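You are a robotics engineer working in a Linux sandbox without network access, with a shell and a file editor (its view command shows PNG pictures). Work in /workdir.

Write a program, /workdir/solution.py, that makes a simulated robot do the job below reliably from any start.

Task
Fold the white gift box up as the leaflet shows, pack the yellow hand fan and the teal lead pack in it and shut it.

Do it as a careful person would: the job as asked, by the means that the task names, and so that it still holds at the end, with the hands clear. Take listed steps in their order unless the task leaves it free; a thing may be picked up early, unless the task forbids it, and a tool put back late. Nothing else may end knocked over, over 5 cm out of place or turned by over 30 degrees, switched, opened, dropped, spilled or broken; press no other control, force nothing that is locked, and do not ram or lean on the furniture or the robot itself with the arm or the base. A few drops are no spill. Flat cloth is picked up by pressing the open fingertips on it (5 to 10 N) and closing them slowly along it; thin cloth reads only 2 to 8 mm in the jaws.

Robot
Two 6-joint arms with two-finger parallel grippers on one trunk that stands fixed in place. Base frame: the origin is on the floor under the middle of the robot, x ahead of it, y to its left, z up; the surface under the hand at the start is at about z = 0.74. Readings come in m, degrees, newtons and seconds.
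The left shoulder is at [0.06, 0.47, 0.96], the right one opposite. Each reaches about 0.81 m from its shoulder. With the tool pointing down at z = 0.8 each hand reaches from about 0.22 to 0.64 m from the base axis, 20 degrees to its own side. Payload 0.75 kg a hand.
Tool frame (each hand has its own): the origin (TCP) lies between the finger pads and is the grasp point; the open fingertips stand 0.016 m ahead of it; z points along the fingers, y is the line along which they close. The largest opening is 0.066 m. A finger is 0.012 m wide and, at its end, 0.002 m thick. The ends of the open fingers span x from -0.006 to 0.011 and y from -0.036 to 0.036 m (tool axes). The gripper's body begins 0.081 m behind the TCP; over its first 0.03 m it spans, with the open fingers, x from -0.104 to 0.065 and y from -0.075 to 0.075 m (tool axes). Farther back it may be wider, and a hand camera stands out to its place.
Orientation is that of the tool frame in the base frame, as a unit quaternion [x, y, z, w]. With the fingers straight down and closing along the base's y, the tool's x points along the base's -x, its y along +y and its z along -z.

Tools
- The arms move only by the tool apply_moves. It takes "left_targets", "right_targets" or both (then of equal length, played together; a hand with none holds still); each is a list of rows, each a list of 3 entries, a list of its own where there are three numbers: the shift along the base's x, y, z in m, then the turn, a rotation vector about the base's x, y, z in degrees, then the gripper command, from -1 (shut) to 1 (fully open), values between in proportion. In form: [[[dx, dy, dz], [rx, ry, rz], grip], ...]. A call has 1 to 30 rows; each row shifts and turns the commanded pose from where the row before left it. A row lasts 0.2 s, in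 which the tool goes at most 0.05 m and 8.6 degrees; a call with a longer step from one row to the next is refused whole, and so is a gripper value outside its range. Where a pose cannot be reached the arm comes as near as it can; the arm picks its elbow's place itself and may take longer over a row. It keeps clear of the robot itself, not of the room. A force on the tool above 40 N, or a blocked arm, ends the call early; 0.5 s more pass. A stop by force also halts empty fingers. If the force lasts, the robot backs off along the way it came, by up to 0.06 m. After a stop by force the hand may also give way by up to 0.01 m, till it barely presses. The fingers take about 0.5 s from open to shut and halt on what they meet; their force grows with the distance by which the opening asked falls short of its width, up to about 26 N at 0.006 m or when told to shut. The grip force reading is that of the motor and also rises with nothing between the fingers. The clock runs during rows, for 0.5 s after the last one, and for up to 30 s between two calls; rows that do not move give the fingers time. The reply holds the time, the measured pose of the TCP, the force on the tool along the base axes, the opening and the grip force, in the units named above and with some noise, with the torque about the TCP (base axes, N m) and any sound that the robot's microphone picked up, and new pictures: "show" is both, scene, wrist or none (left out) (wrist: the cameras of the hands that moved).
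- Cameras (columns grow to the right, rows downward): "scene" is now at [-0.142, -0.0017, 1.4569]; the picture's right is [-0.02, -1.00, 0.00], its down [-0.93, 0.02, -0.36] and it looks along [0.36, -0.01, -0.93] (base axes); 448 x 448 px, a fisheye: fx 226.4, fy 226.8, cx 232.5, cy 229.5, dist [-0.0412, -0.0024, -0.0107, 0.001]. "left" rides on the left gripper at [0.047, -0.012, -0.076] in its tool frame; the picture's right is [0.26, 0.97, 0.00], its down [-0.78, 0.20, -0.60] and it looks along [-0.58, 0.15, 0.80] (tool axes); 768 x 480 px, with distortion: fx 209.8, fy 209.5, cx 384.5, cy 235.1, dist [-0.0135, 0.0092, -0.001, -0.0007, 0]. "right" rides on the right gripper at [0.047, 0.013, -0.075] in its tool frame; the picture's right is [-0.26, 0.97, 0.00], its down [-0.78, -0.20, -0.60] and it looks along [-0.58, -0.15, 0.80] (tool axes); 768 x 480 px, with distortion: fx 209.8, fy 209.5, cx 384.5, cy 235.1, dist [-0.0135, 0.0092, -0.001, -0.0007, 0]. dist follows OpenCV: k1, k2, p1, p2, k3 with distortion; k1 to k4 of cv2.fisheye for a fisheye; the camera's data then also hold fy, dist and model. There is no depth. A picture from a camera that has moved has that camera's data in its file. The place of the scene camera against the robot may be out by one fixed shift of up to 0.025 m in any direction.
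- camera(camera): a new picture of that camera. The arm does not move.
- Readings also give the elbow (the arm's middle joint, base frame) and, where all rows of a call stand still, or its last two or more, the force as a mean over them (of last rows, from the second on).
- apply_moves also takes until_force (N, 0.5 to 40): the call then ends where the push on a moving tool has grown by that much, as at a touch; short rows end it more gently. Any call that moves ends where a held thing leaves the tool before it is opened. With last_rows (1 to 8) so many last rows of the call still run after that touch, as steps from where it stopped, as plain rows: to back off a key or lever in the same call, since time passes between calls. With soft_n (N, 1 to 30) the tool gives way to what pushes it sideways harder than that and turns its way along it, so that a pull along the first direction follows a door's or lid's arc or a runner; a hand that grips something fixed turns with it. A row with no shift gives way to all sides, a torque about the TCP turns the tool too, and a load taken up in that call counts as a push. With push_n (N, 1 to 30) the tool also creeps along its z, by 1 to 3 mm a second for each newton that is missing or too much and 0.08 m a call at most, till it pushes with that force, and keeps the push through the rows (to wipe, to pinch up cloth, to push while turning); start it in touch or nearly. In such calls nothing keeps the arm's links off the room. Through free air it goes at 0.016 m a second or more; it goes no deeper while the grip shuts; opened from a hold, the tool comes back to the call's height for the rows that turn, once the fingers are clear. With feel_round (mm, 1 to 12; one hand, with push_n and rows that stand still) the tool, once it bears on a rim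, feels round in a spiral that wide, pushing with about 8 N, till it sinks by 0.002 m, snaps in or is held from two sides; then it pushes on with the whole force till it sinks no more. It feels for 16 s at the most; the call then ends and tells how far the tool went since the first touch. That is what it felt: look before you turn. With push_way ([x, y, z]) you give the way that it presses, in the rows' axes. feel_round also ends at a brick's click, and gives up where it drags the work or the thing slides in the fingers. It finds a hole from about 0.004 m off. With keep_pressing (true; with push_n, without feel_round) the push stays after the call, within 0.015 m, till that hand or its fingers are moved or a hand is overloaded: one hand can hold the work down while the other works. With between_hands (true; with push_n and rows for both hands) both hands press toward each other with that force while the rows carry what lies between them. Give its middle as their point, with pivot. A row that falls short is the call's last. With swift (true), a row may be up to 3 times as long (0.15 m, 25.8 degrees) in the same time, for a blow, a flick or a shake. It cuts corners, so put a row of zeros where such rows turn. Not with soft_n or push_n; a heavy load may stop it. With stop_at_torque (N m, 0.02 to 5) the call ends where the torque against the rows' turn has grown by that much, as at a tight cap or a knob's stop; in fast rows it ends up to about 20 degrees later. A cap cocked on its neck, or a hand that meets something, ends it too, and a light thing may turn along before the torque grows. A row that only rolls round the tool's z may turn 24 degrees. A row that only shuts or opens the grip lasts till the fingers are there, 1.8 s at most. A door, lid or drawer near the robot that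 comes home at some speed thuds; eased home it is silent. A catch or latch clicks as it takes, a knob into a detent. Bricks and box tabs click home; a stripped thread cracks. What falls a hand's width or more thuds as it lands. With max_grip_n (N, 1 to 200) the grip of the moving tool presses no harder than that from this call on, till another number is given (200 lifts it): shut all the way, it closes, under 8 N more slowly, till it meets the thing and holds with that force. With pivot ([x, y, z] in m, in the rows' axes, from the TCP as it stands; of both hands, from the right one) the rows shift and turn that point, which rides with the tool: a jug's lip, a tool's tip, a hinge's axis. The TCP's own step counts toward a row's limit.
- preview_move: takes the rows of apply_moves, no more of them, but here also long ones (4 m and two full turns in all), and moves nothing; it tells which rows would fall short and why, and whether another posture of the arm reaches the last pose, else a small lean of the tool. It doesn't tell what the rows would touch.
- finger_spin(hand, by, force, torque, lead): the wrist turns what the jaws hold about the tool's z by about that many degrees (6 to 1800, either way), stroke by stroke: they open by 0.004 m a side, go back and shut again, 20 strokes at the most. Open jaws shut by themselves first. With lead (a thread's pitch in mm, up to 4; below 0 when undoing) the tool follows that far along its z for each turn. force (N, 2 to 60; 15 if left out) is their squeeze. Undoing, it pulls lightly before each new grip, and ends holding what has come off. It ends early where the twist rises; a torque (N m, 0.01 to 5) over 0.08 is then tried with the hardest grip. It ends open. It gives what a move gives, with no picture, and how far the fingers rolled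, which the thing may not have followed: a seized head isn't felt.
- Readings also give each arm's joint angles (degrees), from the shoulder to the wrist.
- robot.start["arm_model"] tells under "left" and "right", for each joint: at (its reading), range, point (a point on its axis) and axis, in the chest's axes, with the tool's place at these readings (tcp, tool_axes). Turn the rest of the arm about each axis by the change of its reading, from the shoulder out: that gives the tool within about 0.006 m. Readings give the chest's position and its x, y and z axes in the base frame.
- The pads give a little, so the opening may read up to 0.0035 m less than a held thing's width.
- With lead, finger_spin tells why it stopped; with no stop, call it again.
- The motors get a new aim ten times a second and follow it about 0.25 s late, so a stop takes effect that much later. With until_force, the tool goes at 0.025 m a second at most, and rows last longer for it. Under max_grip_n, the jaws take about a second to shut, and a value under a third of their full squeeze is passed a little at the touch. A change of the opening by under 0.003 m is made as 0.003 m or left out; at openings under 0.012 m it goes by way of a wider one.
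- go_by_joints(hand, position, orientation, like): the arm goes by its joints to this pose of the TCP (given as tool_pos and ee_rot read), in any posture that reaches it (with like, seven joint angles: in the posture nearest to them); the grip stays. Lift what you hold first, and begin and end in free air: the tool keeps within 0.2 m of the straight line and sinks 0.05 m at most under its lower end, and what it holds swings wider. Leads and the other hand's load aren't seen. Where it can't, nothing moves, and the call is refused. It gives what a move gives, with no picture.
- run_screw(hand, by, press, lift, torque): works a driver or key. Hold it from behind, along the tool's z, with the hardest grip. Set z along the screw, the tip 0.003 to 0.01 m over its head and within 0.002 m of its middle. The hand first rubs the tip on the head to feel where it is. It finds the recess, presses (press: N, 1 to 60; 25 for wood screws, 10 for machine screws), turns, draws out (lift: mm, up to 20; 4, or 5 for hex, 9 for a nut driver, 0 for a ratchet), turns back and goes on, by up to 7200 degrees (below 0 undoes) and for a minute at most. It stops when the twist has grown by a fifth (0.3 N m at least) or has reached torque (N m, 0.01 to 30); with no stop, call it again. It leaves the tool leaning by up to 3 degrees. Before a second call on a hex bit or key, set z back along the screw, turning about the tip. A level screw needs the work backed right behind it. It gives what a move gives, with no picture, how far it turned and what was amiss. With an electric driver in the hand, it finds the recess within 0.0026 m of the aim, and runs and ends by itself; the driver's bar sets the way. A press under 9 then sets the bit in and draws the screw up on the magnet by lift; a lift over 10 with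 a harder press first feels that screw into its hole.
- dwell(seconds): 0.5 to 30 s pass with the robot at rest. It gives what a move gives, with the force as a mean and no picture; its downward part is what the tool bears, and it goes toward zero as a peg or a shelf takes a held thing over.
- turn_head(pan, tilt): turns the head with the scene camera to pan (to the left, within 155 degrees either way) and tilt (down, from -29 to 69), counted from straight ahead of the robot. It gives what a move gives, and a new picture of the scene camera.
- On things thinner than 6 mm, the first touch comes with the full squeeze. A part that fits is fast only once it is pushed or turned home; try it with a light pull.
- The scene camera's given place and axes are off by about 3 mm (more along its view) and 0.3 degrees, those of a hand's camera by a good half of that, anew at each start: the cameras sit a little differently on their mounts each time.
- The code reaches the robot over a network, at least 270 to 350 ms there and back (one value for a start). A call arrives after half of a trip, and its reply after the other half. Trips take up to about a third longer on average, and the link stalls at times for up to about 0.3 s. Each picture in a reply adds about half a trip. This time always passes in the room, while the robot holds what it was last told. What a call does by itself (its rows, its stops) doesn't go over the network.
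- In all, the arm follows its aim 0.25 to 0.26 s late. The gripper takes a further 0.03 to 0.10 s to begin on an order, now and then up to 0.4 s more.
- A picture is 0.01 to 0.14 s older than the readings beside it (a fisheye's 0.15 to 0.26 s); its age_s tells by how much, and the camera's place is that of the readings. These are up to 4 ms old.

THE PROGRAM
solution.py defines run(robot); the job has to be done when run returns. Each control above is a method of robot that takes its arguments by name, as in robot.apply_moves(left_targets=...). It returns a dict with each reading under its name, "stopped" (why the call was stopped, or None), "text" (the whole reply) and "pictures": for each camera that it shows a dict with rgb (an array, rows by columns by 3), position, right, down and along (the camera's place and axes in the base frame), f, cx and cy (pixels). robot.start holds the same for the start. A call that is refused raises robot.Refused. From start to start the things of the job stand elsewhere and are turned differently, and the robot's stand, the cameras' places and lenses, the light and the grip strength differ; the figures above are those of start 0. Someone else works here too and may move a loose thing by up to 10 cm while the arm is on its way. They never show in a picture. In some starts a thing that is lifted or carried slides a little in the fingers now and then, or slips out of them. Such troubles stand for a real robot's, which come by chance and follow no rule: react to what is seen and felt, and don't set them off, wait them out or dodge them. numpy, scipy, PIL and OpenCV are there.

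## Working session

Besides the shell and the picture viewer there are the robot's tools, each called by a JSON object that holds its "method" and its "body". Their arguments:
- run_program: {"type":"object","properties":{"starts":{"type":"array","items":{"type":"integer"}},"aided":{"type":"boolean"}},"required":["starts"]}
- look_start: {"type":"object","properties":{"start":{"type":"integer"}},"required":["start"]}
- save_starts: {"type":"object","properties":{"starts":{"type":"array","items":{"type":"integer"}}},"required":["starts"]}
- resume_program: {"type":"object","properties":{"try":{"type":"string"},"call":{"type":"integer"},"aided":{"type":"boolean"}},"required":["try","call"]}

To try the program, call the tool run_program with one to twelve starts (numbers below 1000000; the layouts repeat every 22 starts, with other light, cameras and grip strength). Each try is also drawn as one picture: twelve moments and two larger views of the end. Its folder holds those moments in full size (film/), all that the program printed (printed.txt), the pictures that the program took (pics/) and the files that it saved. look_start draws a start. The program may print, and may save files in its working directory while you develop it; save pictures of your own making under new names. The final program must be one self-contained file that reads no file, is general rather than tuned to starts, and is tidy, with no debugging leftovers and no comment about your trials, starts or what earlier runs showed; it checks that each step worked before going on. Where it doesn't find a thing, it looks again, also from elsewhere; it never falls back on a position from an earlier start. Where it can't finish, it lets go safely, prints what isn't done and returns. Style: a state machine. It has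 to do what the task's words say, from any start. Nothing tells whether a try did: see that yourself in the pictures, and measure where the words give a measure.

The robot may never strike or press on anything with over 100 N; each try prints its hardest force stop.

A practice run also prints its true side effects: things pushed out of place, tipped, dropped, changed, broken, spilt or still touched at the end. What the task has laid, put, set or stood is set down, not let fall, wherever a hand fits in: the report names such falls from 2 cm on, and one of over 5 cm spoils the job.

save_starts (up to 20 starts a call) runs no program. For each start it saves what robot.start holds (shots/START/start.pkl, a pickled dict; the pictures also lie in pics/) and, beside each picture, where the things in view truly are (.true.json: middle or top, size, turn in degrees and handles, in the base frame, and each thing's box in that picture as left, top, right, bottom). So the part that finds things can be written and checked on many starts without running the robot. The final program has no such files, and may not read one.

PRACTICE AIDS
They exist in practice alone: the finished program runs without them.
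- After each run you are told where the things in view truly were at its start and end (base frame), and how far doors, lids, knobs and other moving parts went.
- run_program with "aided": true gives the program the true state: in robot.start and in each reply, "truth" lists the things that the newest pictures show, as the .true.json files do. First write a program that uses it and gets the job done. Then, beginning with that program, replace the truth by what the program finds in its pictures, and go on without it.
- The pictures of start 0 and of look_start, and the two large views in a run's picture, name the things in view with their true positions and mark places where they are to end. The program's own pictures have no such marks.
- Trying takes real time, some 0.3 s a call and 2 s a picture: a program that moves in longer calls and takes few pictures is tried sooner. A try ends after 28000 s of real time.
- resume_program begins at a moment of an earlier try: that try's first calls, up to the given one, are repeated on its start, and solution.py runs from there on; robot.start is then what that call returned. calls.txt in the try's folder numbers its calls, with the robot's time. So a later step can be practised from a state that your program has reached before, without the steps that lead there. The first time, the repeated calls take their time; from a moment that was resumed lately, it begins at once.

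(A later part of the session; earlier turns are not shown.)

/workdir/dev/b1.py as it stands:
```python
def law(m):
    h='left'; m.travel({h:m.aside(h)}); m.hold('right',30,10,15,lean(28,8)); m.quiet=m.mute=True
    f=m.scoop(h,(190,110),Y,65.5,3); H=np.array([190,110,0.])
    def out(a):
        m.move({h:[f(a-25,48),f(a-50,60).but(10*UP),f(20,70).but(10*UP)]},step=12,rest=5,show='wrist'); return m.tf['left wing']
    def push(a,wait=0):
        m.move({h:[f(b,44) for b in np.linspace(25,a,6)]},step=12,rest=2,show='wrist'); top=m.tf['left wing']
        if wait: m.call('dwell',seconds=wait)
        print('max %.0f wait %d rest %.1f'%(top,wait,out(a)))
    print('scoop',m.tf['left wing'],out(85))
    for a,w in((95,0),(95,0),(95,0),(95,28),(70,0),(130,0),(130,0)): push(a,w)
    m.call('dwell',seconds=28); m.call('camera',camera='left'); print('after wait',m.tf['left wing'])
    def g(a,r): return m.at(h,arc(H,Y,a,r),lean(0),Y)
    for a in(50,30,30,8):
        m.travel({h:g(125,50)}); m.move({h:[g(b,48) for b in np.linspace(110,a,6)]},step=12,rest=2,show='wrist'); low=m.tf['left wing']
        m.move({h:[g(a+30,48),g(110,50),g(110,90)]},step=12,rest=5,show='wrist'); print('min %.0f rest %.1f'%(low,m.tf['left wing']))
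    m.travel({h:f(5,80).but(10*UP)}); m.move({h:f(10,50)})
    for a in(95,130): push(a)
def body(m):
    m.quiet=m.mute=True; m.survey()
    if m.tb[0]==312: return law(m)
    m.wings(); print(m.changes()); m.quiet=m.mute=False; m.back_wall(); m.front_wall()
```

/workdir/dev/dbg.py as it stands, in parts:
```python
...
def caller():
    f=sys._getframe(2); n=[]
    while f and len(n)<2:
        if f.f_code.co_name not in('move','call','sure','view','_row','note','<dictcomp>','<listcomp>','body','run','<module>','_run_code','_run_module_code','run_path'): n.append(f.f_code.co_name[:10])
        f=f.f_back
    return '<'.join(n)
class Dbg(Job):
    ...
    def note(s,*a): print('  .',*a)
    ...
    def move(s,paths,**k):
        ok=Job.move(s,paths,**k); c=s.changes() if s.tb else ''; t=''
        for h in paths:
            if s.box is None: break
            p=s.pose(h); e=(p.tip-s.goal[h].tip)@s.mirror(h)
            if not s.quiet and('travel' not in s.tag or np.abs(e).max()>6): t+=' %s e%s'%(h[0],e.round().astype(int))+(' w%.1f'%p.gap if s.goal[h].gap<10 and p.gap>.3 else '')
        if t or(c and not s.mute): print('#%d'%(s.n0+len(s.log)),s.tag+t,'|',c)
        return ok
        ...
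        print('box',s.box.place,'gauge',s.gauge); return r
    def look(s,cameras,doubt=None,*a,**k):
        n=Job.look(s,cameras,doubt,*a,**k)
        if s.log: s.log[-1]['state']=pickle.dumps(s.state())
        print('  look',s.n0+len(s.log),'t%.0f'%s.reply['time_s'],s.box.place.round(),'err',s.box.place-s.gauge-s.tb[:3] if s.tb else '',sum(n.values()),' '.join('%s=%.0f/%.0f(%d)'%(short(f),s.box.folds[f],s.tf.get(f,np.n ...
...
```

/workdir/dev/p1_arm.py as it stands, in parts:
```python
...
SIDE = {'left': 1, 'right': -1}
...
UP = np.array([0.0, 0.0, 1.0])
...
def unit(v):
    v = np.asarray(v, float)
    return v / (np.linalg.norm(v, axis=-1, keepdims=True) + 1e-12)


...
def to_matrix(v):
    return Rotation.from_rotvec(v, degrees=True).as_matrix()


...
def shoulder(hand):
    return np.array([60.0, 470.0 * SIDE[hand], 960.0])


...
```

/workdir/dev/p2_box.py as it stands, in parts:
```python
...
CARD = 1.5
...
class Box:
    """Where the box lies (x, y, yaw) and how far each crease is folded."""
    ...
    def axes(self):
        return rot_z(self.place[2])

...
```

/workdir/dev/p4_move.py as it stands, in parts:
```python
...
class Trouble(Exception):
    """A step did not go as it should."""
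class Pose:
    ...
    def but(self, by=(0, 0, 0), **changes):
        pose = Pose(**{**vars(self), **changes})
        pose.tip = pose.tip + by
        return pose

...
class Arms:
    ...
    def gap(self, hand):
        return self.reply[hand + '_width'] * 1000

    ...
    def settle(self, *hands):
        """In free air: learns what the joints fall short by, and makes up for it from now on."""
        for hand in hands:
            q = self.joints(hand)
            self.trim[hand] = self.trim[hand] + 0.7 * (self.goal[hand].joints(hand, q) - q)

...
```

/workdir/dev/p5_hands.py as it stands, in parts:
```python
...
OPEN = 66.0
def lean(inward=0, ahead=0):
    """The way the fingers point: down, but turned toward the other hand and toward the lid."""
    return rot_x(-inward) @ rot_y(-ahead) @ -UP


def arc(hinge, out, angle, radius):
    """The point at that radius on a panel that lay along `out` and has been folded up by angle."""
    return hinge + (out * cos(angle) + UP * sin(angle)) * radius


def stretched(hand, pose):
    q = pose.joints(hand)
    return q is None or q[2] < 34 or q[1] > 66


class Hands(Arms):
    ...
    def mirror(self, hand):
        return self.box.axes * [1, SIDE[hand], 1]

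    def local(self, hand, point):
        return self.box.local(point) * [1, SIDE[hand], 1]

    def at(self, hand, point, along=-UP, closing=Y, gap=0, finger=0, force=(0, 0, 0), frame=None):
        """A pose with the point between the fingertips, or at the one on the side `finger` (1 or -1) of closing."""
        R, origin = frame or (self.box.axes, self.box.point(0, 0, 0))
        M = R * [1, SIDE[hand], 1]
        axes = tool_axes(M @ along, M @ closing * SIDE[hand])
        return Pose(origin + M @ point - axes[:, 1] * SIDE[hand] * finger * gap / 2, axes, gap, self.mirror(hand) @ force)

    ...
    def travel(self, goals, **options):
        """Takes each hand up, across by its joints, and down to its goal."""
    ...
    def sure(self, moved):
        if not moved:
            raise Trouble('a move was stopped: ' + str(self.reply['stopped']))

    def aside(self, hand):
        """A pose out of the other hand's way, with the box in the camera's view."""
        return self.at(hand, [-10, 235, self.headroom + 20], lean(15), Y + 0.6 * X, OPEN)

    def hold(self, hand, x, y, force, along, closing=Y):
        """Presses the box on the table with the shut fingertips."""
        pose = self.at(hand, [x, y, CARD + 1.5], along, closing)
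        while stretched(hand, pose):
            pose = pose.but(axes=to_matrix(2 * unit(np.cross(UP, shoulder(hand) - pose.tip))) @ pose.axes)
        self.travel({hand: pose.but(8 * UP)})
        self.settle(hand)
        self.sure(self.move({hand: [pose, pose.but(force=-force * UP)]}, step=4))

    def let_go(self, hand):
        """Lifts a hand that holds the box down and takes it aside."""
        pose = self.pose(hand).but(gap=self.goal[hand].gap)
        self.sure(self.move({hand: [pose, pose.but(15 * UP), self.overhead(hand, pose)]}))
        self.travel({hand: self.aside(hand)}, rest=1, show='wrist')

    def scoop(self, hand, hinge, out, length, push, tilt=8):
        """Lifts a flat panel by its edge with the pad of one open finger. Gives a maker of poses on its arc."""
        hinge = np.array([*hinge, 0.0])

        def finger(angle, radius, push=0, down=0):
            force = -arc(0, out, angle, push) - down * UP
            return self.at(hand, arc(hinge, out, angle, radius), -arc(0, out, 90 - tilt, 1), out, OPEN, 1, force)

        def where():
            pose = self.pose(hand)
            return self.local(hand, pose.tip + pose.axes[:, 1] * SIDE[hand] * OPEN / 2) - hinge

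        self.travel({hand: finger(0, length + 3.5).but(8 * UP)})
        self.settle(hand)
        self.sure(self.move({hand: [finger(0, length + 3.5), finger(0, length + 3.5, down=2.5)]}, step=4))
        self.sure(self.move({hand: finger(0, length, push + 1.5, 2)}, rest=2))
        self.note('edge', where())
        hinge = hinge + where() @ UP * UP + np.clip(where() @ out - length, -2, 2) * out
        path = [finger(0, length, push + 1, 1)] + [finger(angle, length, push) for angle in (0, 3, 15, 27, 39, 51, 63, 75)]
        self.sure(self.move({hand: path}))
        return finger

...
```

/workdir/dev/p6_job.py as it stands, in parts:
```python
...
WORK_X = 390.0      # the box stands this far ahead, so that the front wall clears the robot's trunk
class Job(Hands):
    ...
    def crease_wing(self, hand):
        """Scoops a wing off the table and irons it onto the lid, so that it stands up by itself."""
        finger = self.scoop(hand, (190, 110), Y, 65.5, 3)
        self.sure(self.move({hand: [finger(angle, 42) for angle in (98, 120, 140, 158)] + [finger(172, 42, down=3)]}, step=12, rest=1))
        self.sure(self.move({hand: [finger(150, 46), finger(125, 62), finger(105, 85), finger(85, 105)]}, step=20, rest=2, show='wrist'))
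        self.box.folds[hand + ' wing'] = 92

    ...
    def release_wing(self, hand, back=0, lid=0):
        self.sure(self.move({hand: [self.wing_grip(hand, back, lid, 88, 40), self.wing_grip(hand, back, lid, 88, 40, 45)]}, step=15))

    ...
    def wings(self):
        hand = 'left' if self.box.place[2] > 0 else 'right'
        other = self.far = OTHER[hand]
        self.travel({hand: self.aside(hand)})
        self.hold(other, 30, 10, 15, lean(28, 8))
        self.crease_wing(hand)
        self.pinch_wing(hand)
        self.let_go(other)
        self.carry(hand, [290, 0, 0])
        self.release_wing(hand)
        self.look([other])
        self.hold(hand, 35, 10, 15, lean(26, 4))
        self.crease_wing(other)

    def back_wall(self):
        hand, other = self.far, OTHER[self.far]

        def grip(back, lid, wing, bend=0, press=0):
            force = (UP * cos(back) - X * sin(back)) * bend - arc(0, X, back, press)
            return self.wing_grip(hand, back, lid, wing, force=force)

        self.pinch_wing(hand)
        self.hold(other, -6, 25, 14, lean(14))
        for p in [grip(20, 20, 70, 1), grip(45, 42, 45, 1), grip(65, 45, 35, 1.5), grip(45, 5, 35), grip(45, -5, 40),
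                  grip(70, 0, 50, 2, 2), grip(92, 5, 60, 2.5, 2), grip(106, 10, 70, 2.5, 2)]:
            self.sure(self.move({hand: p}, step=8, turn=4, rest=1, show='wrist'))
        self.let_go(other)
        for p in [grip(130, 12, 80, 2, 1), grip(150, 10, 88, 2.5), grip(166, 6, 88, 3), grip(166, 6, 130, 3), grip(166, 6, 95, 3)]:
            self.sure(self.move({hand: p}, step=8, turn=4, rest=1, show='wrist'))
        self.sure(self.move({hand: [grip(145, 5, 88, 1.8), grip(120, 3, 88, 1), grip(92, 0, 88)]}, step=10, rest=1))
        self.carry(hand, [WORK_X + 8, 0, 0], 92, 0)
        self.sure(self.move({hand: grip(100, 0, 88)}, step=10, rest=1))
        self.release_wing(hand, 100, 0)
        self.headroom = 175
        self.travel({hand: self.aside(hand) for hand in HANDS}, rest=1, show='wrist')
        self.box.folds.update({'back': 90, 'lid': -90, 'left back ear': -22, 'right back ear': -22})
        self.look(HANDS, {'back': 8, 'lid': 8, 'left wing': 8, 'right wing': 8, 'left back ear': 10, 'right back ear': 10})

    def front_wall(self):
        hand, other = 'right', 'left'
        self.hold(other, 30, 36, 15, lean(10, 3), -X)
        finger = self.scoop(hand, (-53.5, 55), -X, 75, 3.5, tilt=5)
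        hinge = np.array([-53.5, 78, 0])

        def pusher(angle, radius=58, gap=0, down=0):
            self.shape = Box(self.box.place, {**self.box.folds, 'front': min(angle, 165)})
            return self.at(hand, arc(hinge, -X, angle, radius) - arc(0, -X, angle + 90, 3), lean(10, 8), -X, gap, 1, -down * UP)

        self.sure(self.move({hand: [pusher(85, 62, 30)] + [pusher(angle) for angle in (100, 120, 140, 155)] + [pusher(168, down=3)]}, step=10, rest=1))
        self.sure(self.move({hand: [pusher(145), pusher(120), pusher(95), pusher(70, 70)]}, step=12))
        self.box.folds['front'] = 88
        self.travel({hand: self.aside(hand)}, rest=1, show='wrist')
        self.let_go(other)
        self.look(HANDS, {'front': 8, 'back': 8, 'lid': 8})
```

{"method": "run_program", "body": {"starts": [2,0,14], "aided": true}}

```text
start 2: the program ran to its end; ended at 206 s after 50 calls; force stops 0; side effects: gift box is still touched; picture: runs/023_start2/film.png
truly, at the start (base frame, m): white gift box middle [0.312, 0.018, 0.741], turned -86.0 degrees; yellow hand fan middle [0.448, 0.446, 0.774], turned -15.0 degrees; white gift box inside top [0.316, 0.018, 0.742], turned -86.0 degrees; teal lead pack middle [0.44, -0.285, 0.751], turned -155.0 degrees; white gift box left back ear middle [0.393, 0.163, 0.741], turned to 0.0 degrees (shut 90.0, open 0.0); white gift box left lid wing middle [0.484, 0.167, 0.741], turned to 0.0 degrees (shut 90.0, open 0.0); white gift box left inner wall middle [0.298, 0.253, 0.741], turned to 0.0 degrees (shut 90.0, open 0.0); white gift box right outer wall middle [0.322, -0.138, 0.741], turned to -0.0 degrees (shut 90.0, open 0.0); white gift box right back ear middle [0.41, -0.116, 0.741], turned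 to 0.0 degrees (shut 90.0, open 0.0); white gift box left wall top middle [0.3, 0.214, 0.741], turned to 0.0 degrees (shut 90.0, open 0.0); white gift box back wall middle [0.403, 0.024, 0.741], turned to -0.0 degrees (shut 90.0, open 0.0); white gift box right wall top middle [0.324, -0.177, 0.741], turned to 0.0 degrees (shut 90.0, open 0.0); white gift box left outer wall middle [0.303, 0.174, 0.741], turned to -0.0 degrees (shut 90.0, open 0.0); white gift box right front ear middle [0.232, -0.127, 0.741], turned to -0.0 degrees (shut 90.0, open 0.0); white gift box front wall middle [0.222, 0.013, 0.741], turned to -0.0 degrees (shut 90.0, open 0.0); white gift box right inner wall middle [0.327, -0.216, 0.741], turned to 0.0 degrees (shut 90.0, open 0.0)
truly, at the end (base frame, m): white gift box middle [0.312, 0.016, 0.741], turned -87.0 degrees; yellow hand fan middle [0.448, 0.446, 0.774], turned -15.0 degrees; white gift box inside top [0.316, 0.016, 0.742], turned -87.0 degrees; teal lead pack middle [0.44, -0.285, 0.751], turned -155.0 degrees; white gift box left lid wing middle [0.486, 0.163, 0.744], turned to 6.8 degrees (shut 90.0, open 0.0); white gift box back wall middle [0.403, 0.02, 0.741], turned to 0.0 degrees (shut 90.0, open 0.0); white gift box left back ear middle [0.394, 0.16, 0.741], turned to 0.1 degrees (shut 90.0, open 0.0); white gift box front wall middle [0.221, 0.011, 0.741], turned to 0.1 degrees (shut 90.0, open 0.0); white gift box right back ear middle [0.408, -0.119, 0.741], turned to 0.2 degrees (shut 90.0, open 0.0); white gift box right outer wall middle [0.319, -0.14, 0.741], turned to 0.1 degrees (shut 90.0, open 0.0); white gift box lid middle [0.492, 0.025, 0.741], turned to -0.0 degrees (shut 90.0, open 0.0); white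 gift box right front ear middle [0.229, -0.128, 0.741], turned to 0.1 degrees (shut 90.0, open 0.0); white gift box tuck flap middle [0.579, 0.029, 0.741], turned to 0.0 degrees (shut 90.0, open 0.0); white gift box left outer wall middle [0.304, 0.172, 0.741], turned to 0.0 degrees (shut 90.0, open 0.0); white gift box right lid wing middle [0.499, -0.114, 0.741], turned to 0.0 degrees (shut 90.0, open 0.0); white gift box left front ear middle [0.216, 0.151, 0.741], turned to -0.0 degrees (shut 90.0, open 0.0)
truly, parts that move: white gift box left back ear turns from 90 (shut) to 0 (open) degrees: 0 at the start, 0 to 0.1 on the way, 0.1 at the end; white gift box left lid wing turns from 90 (shut) to 0 (open) degrees: 0 at the start, 0 to 8.5 on the way, 6.8 at the end; white gift box left inner wall turns from 90 (shut) to 0 (open) degrees: 0 at the start, 0 to 0 on the way, -0 at the end; white gift box right outer wall turns from 90 (shut) to 0 (open) degrees: -0 at the start, -0 to 0.2 on the way, 0.1 at the end; white gift box right back ear turns from 90 (shut) to 0 (open) degrees: 0 at the start, 0 to 0.2 on the way, 0.2 at the end; white gift box left wall top turns from 90 (shut) to 0 (open) degrees: 0 at the start, 0 to 0 on the way, -0 at the end; white gift box back wall turns from 90 (shut) to 0 (open) degrees: -0 at the start, -0 to 0.1 on the way, 0 at the end; white gift box right wall top turns from 90 (shut) to 0 (open) degrees: 0 at the start, -0.1 to 0 on the way, -0.1 at the end
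box [316.2  15.6   3.2] gauge [ 4.2 -2.4 -0.8]
  . edge [-1.2 63.4 -0.2]
scoop 8.4 8.4
max 8 wait 0 rest 8.4
max 8 wait 0 rest 8.4
max 8 wait 0 rest 8.4
max 8 wait 28 rest 8.4
max 8 wait 0 rest 8.4
max 8 wait 0 rest 8.4
max 8 wait 0 rest 8.4
after wait 8.5
min 8 rest 8.5
min 8 rest 8.5
min 8 rest 8.5
min 5 rest 7.0
max 7 wait 0 rest 6.8
max 7 wait 0 rest 6.8
real 269 (312, 16, 3.0, 0) lw=7

start 0: the program ran to its end; ended at 180 s after 67 calls; force stops 0; side effects: none; picture: runs/023_start0/film.png
truly, at the start (base frame, m): white gift box middle [0.365, -0.142, 0.741], turned -119.0 degrees; yellow hand fan middle [0.522, 0.285, 0.774], turned -55.0 degrees; white gift box inside top [0.369, -0.144, 0.742], turned -119.0 degrees; teal lead pack middle [0.353, -0.448, 0.751], turned 29.0 degrees; white gift box right outer wall middle [0.289, -0.278, 0.741], turned to -0.0 degrees (shut 90.0, open 0.0); white gift box right back ear middle [0.374, -0.307, 0.741], turned to 0.0 degrees (shut 90.0, open 0.0); white gift box right wall top middle [0.269, -0.312, 0.741], turned to 0.0 degrees (shut 90.0, open 0.0); white gift box back wall middle [0.445, -0.187, 0.741], turned to -0.0 degrees (shut 90.0, open 0.0); white gift box left front ear middle [0.356, 0.024, 0.741], turned to -0.0 degrees (shut 90.0, open 0.0); white gift box right front ear middle [0.219, -0.22, 0.741], turned to -0.0 degrees (shut 90.0, open 0.0); white gift box front wall middle [0.286, -0.097, 0.741], turned to -0.0 degrees (shut 90.0, open 0.0); white gift box right inner wall middle [0.25, -0.347, 0.741], turned to 0.0 degrees (shut 90.0, open 0.0); white gift box right lid wing middle [0.455, -0.351, 0.741], turned to 0.0 degrees (shut 90.0, open 0.0); white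 gift box lid middle [0.523, -0.231, 0.741], turned to -0.0 degrees (shut 90.0, open 0.0); white gift box left outer wall middle [0.442, -0.006, 0.741], turned to -0.0 degrees (shut 90.0, open 0.0); white gift box left wall top middle [0.462, 0.029, 0.741], turned to 0.0 degrees (shut 90.0, open 0.0)
truly, at the end (base frame, m): white gift box middle [0.366, -0.002, 0.741], turned -87.0 degrees; yellow hand fan middle [0.522, 0.285, 0.774], turned -55.0 degrees; white gift box inside top [0.37, -0.002, 0.742], turned -87.0 degrees; teal lead pack middle [0.353, -0.448, 0.751], turned 29.0 degrees; white gift box left inner wall middle [0.353, 0.232, 0.741], turned to -0.1 degrees (shut 90.0, open 0.0); white gift box right front ear middle [0.299, -0.146, 0.77], turned to -0.1 degrees (shut 90.0, open 0.0); white gift box right inner wall middle [0.379, -0.237, 0.741], turned to -0.1 degrees (shut 90.0, open 0.0); white gift box left wall top middle [0.355, 0.193, 0.741], turned to -0.1 degrees (shut 90.0, open 0.0); white gift box left back ear middle [0.427, 0.141, 0.774], turned to -5.2 degrees (shut 90.0, open 0.0); white gift box right wall top middle [0.376, -0.198, 0.741], turned to -0.1 degrees (shut 90.0, open 0.0); white gift box left front ear middle [0.284, 0.133, 0.77], turned to -0.0 degrees (shut 90.0, open 0.0); white gift box left lid wing middle [0.496, 0.119, 0.829], turned to 80.6 degrees (shut 90.0, open 0.0); white gift box right back ear middle [0.441, -0.138, 0.774], turned to -5.1 degrees (shut 90.0, open 0.0); white gift box left outer wall middle [0.358, 0.154, 0.741], turned to 0.2 degrees (shut 90.0, open 0.0); white gift box right outer wall middle [0.374, -0.158, 0.741], turned to 0.2 degrees (shut 90.0, open 0.0); white gift box right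 lid wing middle [0.508, -0.106, 0.829], turned to 87.9 degrees (shut 90.0, open 0.0)
truly, parts that move: white gift box right outer wall turns from 90 (shut) to 0 (open) degrees: -0 at the start, -0 to 0.5 on the way, 0.2 at the end; white gift box right back ear turns from 90 (shut) to 0 (open) degrees: 0 at the start, -16.7 to 0.2 on the way, -5.1 at the end; white gift box right wall top turns from 90 (shut) to 0 (open) degrees: 0 at the start, -0.1 to 0 on the way, -0.1 at the end; white gift box back wall turns from 90 (shut) to 0 (open) degrees: -0 at the start, -0 to 148.3 on the way, 69.3 at the end; white gift box left front ear turns from 90 (shut) to 0 (open) degrees: -0 at the start, -0 to 0.3 on the way, -0 at the end; white gift box right front ear turns from 90 (shut) to 0 (open) degrees: -0 at the start, -0.1 to 0.4 on the way, -0.1 at the end; white gift box front wall turns from 90 (shut) to 0 (open) degrees: -0 at the start, -0 to 134.9 on the way, 54.2 at the end; white gift box right inner wall turns from 90 (shut) to 0 (open) degrees: 0 at the start, -0.1 to 0 on the way, -0.1 at the end
box [ 370.2 -141.   -29.5] gauge [ 5.2  1.  -0.5]
  . edge [-0.5 65.1  0. ]
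  look 23 t60 [291.  -0.  -0.] err [-0.   0.6  0.3] 109 
  . edge [-4.7 62.3  0.2]

#33 pinch_wing<back_wall l e[ 0 -3 -1] w1.1 | lw=86
#34 travel<hold | box=(284,-2,-1.0,0)
#35 hold<back_wall r e[-1  2 -2] | 
#36 back_wall<_run_modul l e[ 0 -4  1] w0.9 | back=21 lw=70
#37 back_wall<_run_modul l e[-1 -5  3] w1.0 | back=45 lw=45
#38 back_wall<_run_modul l e[-1 -5  3] w1.2 | back=64 lid=-15 lw=36
#39 back_wall<_run_modul l e[ 1 -4  3] w1.2 | back=43 lid=-33
#40 back_wall<_run_modul l e[ 1 -3  2] w1.2 | box=(283,-2,0.0,0) lid=-44 lw=40
#41 back_wall<_run_modul l e[-5 -4  4] w0.9 | back=73 lid=-70 lw=50
#42 back_wall<_run_modul l e[-8 -4  1] w0.9 | back=97 lid=-90 lw=60
#43 back_wall<_run_modul l e[-5 -3  0] w0.9 | back=108 lid=-96 lw=69
#44 let_go<back_wall r e[-2 -1 -2] | 
#45 travel<let_go | box=(282,-2,0.0,0)
#46 back_wall<_run_modul l e[-4 -2  2] w0.9 | back=130 lid=-116 lw=79
#47 back_wall<_run_modul l e[-2 -2  5] w0.9 | back=146 lbe=-7 lid=-134 lw=88
#48 back_wall<_run_modul l e[ 5 -5 22] w1.7 | back=148 box=(282,-3,0.0,0) lbe=-16 lid=-140 lw=92
#49 back_wall<_run_modul l e[ 5 -3 20] w1.9 | lw=134 rbe=-17
#50 back_wall<_run_modul l e[ 4 -4 22] w1.3 | lw=97
#51 back_wall<_run_modul l e[-2  0  0] w0.9 | back=89 box=(281,-1,0.0,0) lbe=-6 lid=-88 lw=88 rbe=-6
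#52 carry<back_wall l e[-4 -1 -2] w0.9 | back=76 box=(367,0,-1.0,0) lid=-75
#53 back_wall<_run_modul l e[ 0 -1  1] w0.9 | box=(362,-1,0.0,0)
#54 release_wi<back_wall l e[-3 -1 -1] | back=73 lid=-77 lw=82
  look 55 t141 [366.  -1.  -0.] err [-0.8 -0.5  0.5] 498 back=72/73(0) lid=-77/-77(40) lw=93/82(19) rw=87/88(21) lbe=-8/-6(18) rbe=-7/-6(18)
#57 hold<front_wall l e[-2  0 -2] | 
#58 travel<scoop | box=(362,0,0.0,0)
#59 scoop<front_wall r e[-1  1 -2] | 
#60 scoop<front_wall r e[ 4  4 -1] | back=70 box=(364,0,1.0,0) lid=-79
  . edge [-71.1   4.6  -1.3]
#61 scoop<front_wall r e[-2  4 -6] | box=(368,0,3.0,0) front=68
#62 front_wall<_run_modul r e[  2 -10  30] w10.9 | front=135
#63 front_wall<_run_modul r e[ 2 -5  0] w3.5 | box=(368,0,3.0,3) front=58
#64 travel<front_wall | box=(366,-2,3.0,0) front=54
#65 let_go<front_wall l e[-1  2  1] | 
  look 67 t179 [370.  -2.   3.] err [-1.2 -1.3  0.6] 349 front=88/54(0) back=69/69(0) lid=-79/-80(39)
real 264 (366, -2, 3.0, 0) back=69 front=54 lbe=-5 lw=81 lid=-80 rbe=-5 rw=88

start 14: the program ran to its end; ended at 180 s after 67 calls; force stops 0; side effects: none; picture: runs/023_start14/film.png
truly, at the start (base frame, m): white gift box middle [0.254, 0.022, 0.741], turned -85.0 degrees; yellow hand fan middle [0.25, 0.371, 0.774], turned 147.0 degrees; white gift box inside top [0.258, 0.022, 0.742], turned -85.0 degrees; teal lead pack middle [0.374, -0.389, 0.751], turned -11.0 degrees; white gift box left lid wing middle [0.422, 0.175, 0.741], turned to 0.0 degrees (shut 90.0, open 0.0); white gift box left back ear middle [0.331, 0.169, 0.741], turned to 0.0 degrees (shut 90.0, open 0.0); white gift box right back ear middle [0.355, -0.11, 0.741], turned to 0.0 degrees (shut 90.0, open 0.0); white gift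 box right lid wing middle [0.446, -0.1, 0.741], turned to 0.0 degrees (shut 90.0, open 0.0); white gift box right wall top middle [0.271, -0.173, 0.741], turned to 0.0 degrees (shut 90.0, open 0.0); white gift box right inner wall middle [0.275, -0.213, 0.741], turned to 0.0 degrees (shut 90.0, open 0.0); white gift box right outer wall middle [0.268, -0.134, 0.741], turned to -0.0 degrees (shut 90.0, open 0.0); white gift box lid middle [0.434, 0.037, 0.741], turned to -0.0 degrees (shut 90.0, open 0.0); white gift box left outer wall middle [0.24, 0.177, 0.741], turned to -0.0 degrees (shut 90.0, open 0.0); white gift box left inner wall middle [0.233, 0.256, 0.741], turned to 0.0 degrees (shut 90.0, open 0.0); white gift box back wall middle [0.345, 0.03, 0.741], turned to -0.0 degrees (shut 90.0, open 0.0); white gift box tuck flap middle [0.521, 0.045, 0.741], turned to -0.0 degrees (shut 90.0, open 0.0)
truly, at the end (base frame, m): white gift box middle [0.381, 0.0, 0.741], turned -87.0 degrees; yellow hand fan middle [0.25, 0.371, 0.774], turned 147.0 degrees; white gift box inside top [0.385, 0.0, 0.742], turned -87.0 degrees; teal lead pack middle [0.374, -0.389, 0.751], turned -11.0 degrees; white gift box right inner wall middle [0.392, -0.235, 0.741], turned to -0.1 degrees (shut 90.0, open 0.0); white gift box left inner wall middle [0.369, 0.234, 0.741], turned to -0.1 degrees (shut 90.0, open 0.0); white gift box left back ear middle [0.439, 0.142, 0.775], turned to -1.1 degrees (shut 90.0, open 0.0); white gift box right wall top middle [0.39, -0.196, 0.741], turned to -0.2 degrees (shut 90.0, open 0.0); white gift box left wall top middle [0.371, 0.195, 0.741], turned to -0.0 degrees (shut 90.0, open 0.0); white gift box right back ear middle [0.453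, -0.137, 0.775], turned to -1.0 degrees (shut 90.0, open 0.0); white gift box left lid wing middle [0.509, 0.117, 0.83], turned to 88.2 degrees (shut 90.0, open 0.0); white gift box left outer wall middle [0.373, 0.156, 0.741], turned to 0.2 degrees (shut 90.0, open 0.0); white gift box right outer wall middle [0.388, -0.156, 0.741], turned to 0.2 degrees (shut 90.0, open 0.0); white gift box right front ear middle [0.299, -0.144, 0.748], turned to 0.3 degrees (shut 90.0, open 0.0); white gift box right lid wing middle [0.52, -0.108, 0.83], turned to 81.0 degrees (shut 90.0, open 0.0); white gift box left front ear middle [0.285, 0.135, 0.749], turned to 1.3 degrees (shut 90.0, open 0.0)
truly, parts that move: white gift box left lid wing turns from 90 (shut) to 0 (open) degrees: 0 at the start, 0 to 172 on the way, 88.2 at the end; white gift box left back ear turns from 90 (shut) to 0 (open) degrees: 0 at the start, -12.1 to 0.1 on the way, -1.1 at the end; white gift box right back ear turns from 90 (shut) to 0 (open) degrees: 0 at the start, -13.1 to 0.2 on the way, -1 at the end; white gift box right lid wing turns from 90 (shut) to 0 (open) degrees: 0 at the start, 0 to 172 on the way, 81 at the end; white gift box right wall top turns from 90 (shut) to 0 (open) degrees: 0 at the start, -0.2 to 0.1 on the way, -0.2 at the end; white gift box right inner wall turns from 90 (shut) to 0 (open) degrees: 0 at the start, -0.1 to 0.1 on the way, -0.1 at the end; white gift box right outer wall turns from 90 (shut) to 0 (open) degrees: -0 at the start, -0 to 0.2 on the way, 0.2 at the end; white gift box lid turns from 90 (shut) to 0 (open) degrees: -0 at the start, -140 to 1.6 on the way, -82.1 at the end
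box [254.9  22.1   5.1] gauge [0.9 0.1 0.1]
  . edge [-1.9 63.5 -0.7]
  look 23 t58 [288.   2.  -0.] err [-1.6 -0.6 -0.3] 191 
  . edge [-1.  64.3 -1.5]

#33 pinch_wing<back_wall r e[ 0 -2 -2] w1.0 | rw=87
#35 hold<back_wall l e[-1  0 -3] | 
#36 back_wall<_run_modul r e[ 0 -2  0] w1.0 | back=21 rw=69
#37 back_wall<_run_modul r e[-2 -3  2] w1.1 | back=44 lid=2 rw=45
#38 back_wall<_run_modul r e[-2 -3  2] w1.3 | back=64 lid=-14 rw=35
#39 back_wall<_run_modul r e[ 1 -1 -1] w1.4 | back=40 box=(287,4,-1.0,0) lid=-30
#40 back_wall<_run_modul r e[ 1  0 -1] w1.3 | lid=-40 rw=40
#41 back_wall<_run_modul r e[-2 -1  2] w1.0 | back=68 box=(286,4,-1.0,0) lid=-64 rw=50
#42 back_wall<_run_modul r e[-4 -1  3] w1.0 | back=92 lid=-83 rw=60
#43 back_wall<_run_modul r e[-5 -2  2] w1.0 | back=106 lid=-93 rw=69
#44 let_go<back_wall l e[0 0 1] | 
#45 travel<let_go | box=(285,4,-1.0,0)
#46 back_wall<_run_modul r e[-4 -2  1] w1.0 | back=129 lid=-116 rw=79
#47 back_wall<_run_modul r e[-1 -3  4] w1.0 | back=145 lid=-136 rbe=-6 rw=87
#48 back_wall<_run_modul r e[ 6 -5 22] w1.8 | box=(285,5,-1.0,0) lid=-140 rbe=-13 rw=92
#49 back_wall<_run_modul r e[ 6 -4 19] w1.9 | lbe=-12 rw=135
#50 back_wall<_run_modul r e[ 5 -5 22] w1.4 | rw=97
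#51 back_wall<_run_modul r e[ 0  0 -3] w1.0 | back=87 box=(282,2,-1.0,0) lbe=-1 lid=-88 rbe=-1 rw=88
#52 carry<back_wall r e[ 1  1 -3] w1.0 | back=78 box=(380,-1,0.0,0) lid=-80
#53 back_wall<_run_modul r e[3 1 1] w1.0 | box=(374,-2,0.0,1)
#54 release_wi<back_wall r e[ 1  0 -3] | back=72 box=(373,-2,0.0,0) rw=82
  look 55 t140 [374.  -2.  -0.] err [ 0.2  0.3 -0.2] 378 back=72/72(0) lid=-82/-81(39) lw=93/88(19) rw=92/82(18) lbe=-3/-1(18) rbe=-4/-1(18)
#57 hold<front_wall l e[-1 -1 -2] | 
#58 travel<scoop | box=(373,-1,0.0,0)
#59 scoop<front_wall r e[ 0  1 -1] | 
#60 scoop<front_wall r e[ 9  5 -1] | box=(380,-1,3.0,0) lid=-82
  . edge [-66.    5.7  -1.4]
#61 scoop<front_wall r e[ 3  6 -5] | box=(381,0,3.0,0) front=12
#62 front_wall<_run_modul r e[-3  3 -5] | 
#63 front_wall<_run_modul r e[ 1 -1 -1] | 
#65 let_go<front_wall l e[ 0 -1  2] | 
  look 67 t179 [381.  -0.   3.] err [-0.8 -0.4 -0.2] 233 front=88/12(0) back=71/72(0) lid=-82/-82(36)
real 257 (381, 0, 3.0, 0) back=72 front=12 lbe=-1 lfe=1 lw=88 lid=-82 rw=81
```

```bash
cd /workdir; python3 dev/ov.py 023_start0 67:lraw 67:rraw 55:lraw 64:rraw
```

```text
(no output)
```

View /workdir/v.png

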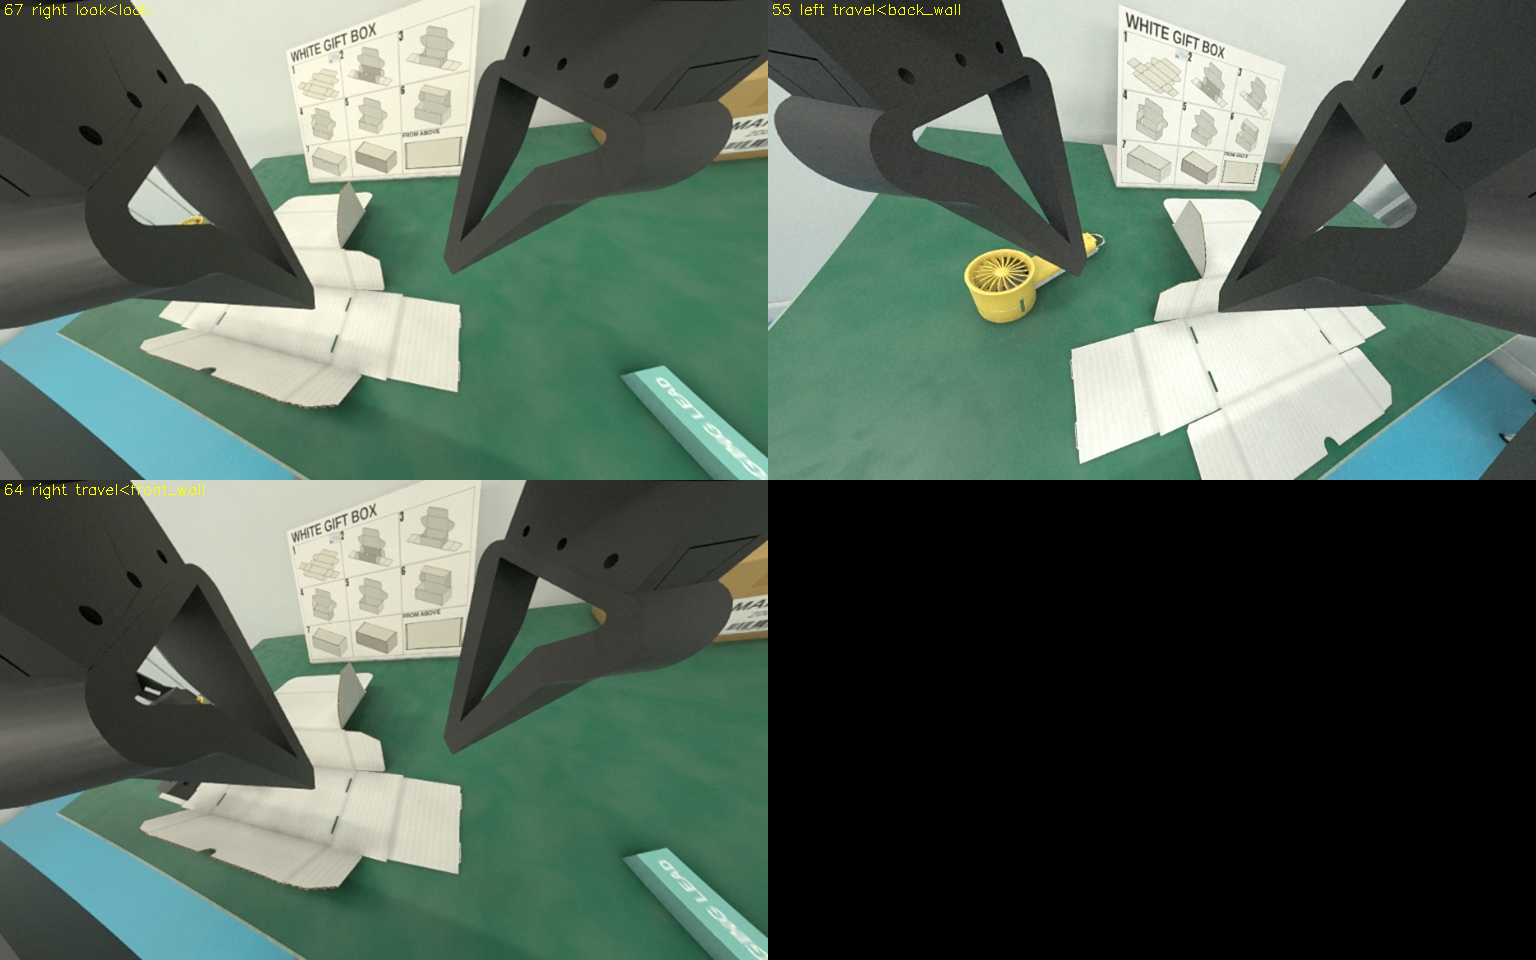

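```bash
cd /workdir/dev; python3 - <<'E'
s=open('p5_hands.py').read()
a=s.index("    def hold(");b=s.index("    def let_go")
s=s[:a]+'''    def hold(self, hand, x, y, along, closing=Y, brace=(0, 0, 0)):
        """Presses the box on the table with the shut fingertips; brace is a side force against the other hand's."""
        pose = self.at(hand, [x, y, CARD + 1.5], along, closing)
        while stretched(hand, pose):
            pose = pose.but(axes=to_matrix(2 * unit(np.cross(UP, shoulder(hand) - pose.tip))) @ pose.axes)
        self.travel({hand: pose.but(8 * UP)})
        self.settle(hand)
        self.sure(self.move({hand: [pose, pose.but(force=-15 * UP), pose.but(force=self.mirror(hand) @ brace - 15 * UP)]}, step=4))

'''+s[b:]
a=s.index("    def scoop(");b=s.index("    def look(")
s=s[:a]+'''    def scoop(self, hand, hinge, out, length, tilt=8):
        """Lifts a flat panel by its edge with the pad of one open finger, and pinches it upright.

        Gives a maker of poses for that finger on the panel's arc. A try that slips leaves the edge a
        little raised, which gives the next one a better purchase."""
        def finger(angle, radius, push=0, down=0, gap=OPEN, tilt=tilt):
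            force = -arc(0, out, angle, push) - down * UP
            return self.at(hand, arc(centre, out, angle, radius), -arc(0, out, 90 - tilt, 1), out, gap, 1, force)

        for _ in range(4):
            centre = np.array([*hinge, 0.0])
            self.travel({hand: finger(0, length + 3.5).but(8 * UP)})
            self.settle(hand)
            self.sure(self.move({hand: [finger(0, length + 3.5), finger(0, length + 3.5, down=2.5), finger(0, length, 4, 2)]}, step=4, rest=2))
            pose = self.pose(hand)
            touch = self.local(hand, pose.tip + pose.axes[:, 1] * SIDE[hand] * OPEN / 2) - centre
            self.note('edge', touch)
            centre = centre + touch @ UP * UP + np.clip(touch @ out - length, -2, 2) * out
            self.sure(self.move({hand: [finger(0, length, 3.5, 1)] + [finger(angle, length, 3) for angle in (0, 3, 15, 27, 39, 51, 63)]}))
            self.sure(self.move({hand: [finger(75, length - 10), finger(85, length - 22, gap=30), finger(87, length - 22, gap=0, tilt=3)]},
                                step=10, rest=4))
            if self.gap(hand) > 0.4:
                return finger
            self.note('MISSED')
        raise Trouble(f'the {hand} hand could not lift a panel off the table')

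'''+s[b:]
s=s.replace("lean(15), Y + 0.6 * X, OPEN)","lean(10), Y - 0.15 * X, OPEN)").replace("[-10, 235, self.headroom + 20]","[10, 200, self.headroom + 20]")
open('p5_hands.py','w').write(s)
s=open('p6_job.py').read()
s=s.replace("Y, 65.5, 3)","Y, 65.5)").replace("[finger(angle, 42) for angle in (98, 120, 140, 158)]","[finger(88, 42, gap=30)] + [finger(angle, 42, gap=36) for angle in (100, 120, 140, 158)]").replace("finger(172, 42, down=3)","finger(172, 42, down=3, gap=36)")
s=s.replace("[finger(150, 46), finger(125, 62), finger(105, 85), finger(85, 105)]","[finger(*at, gap=50) for at in ((150, 46), (125, 62), (105, 85), (85, 105))]")
s=s.replace("30, 10, 15, lean","30, 10, lean").replace("35, 10, 15, lean","35, 10, lean").replace("-6, 25, 14, lean","-6, 25, lean").replace("30, 36, 15, lean(10, 3), -X)","30, 36, lean(10, 3), -X, -2 * X)")
s=s.replace("[grip(130, 12, 80, 2, 1), grip(150, 10, 88, 2.5), grip(166, 6, 88, 3), grip(166, 6, 130, 3), grip(166, 6, 95, 3)]","[grip(130, 18, 80, 2, 1), grip(150, 26, 88, 2.5), grip(168, 33, 88, 3), grip(168, 33, 125, 3), grip(168, 33, 95, 3)]")
s=s.replace("[grip(145, 5, 88, 1.8), grip(120, 3, 88, 1), grip(92, 0, 88)]","[grip(145, 22, 88, 1.8), grip(120, 12, 88, 1), grip(88, 3, 88)]")
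s=s.replace("[WORK_X + 8, 0, 0], 92, 0)","[WORK_X + 8, 0, 0], 82, 3)").replace("grip(100, 0, 88)","grip(86, 3, 88)").replace("release_wing(hand, 100, 0)","release_wing(hand, 86, 3)")
s=s.replace("'back': 90, 'lid': -90","'back': 85, 'lid': -80")
a=s.index("        finger = self.scoop(hand, (-53.5");b=s.index("        self.box.folds['front']")
s=s[:a]+'''        self.scoop(hand, (-53.5, 55), -X, 75, tilt=5)

        def pusher(angle, y=76, radius=56, down=0):
            self.shape = Box(self.box.place, {**self.box.folds, 'front': min(angle, 165)})
            point = arc(np.array([-53.5, y, 0]), -X, angle, radius) - arc(0, -X, angle + 90, 2)
            return self.at(hand, point, lean(10, 8), -X, 30, 1, -down * UP)

        self.sure(self.move({hand: [pusher(86, 55), pusher(86)] + [pusher(angle) for angle in (100, 120, 140, 155)] + [pusher(169, down=3)]}, step=10, rest=1, show='wrist'))
        self.sure(self.move({hand: [pusher(145), pusher(120), pusher(95), pusher(85, radius=95)]}, step=12))
'''+s[b:]
open('p6_job.py','w').write(s)
s=open('b1.py').read()
s=s.replace("30,10,15,lean","30,10,lean").replace("65.5,3)","65.5)").replace("print('scoop',m.tf['left wing'],out(85))","m.move({h:f(87,44)}); print('scoop',out(85))").replace("m.quiet=m.mute=False; m.back_wall()","m.mute=False; m.back_wall(); m.quiet=False")
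open('b1.py','w').write(s)
s=open('dbg.py').read()
s=s.replace("'_run_module_code'","'_run_module_code','_run_module'").replace("f.f_code.co_name not in(","f.f_code.co_name[0]!='_' and f.f_code.co_name not in(")
open('dbg.py','w').write(s)
E
cd ..; python3 dev/dry.py 4 wings,back_wall,front_wall | grep -v "lrail/back"; ./mk p1_arm.py p2_box.py p3_see.py p4_move.py p5_hands.py p6_job.py dbg.py b1.py
```

```text
4 (338, -105, 30)
  28 back_wall {lrail/left wing: 3.5, rcam/right wing: 0.0}
  29 back_wall {right singular: 15, lrail/left wing: 3.5}
  30 back_wall {lrail/left wing: 3.5}
  31 back_wall {lrail/left wing: 3.5}
  32 back_wall {lrail/left wing: 3.5}
  33 back_wall {lrail/left wing: 3.5}
  34 back_wall {lrail/left wing: 3.5}
  35 back_wall {lrail/left wing: 3.5}
  46 release_wi<back_wall {right stretched: 29}
  53 scoop<front_wall {Lcam/Rf+1: 20.4}
  54 front_wall {Lcam/Rcam: 21.1, rrail/right wing: 0.0}
time 154
```

```bash
cd /workdir/dev; sed -i 's/lean(10, 8), -X, 30/lean(8, 12), -X, 30/' p6_job.py; cd ..; ./mk p1_arm.py p2_box.py p3_see.py p4_move.py p5_hands.py p6_job.py dbg.py b1.py
```

```text
(no output)
```

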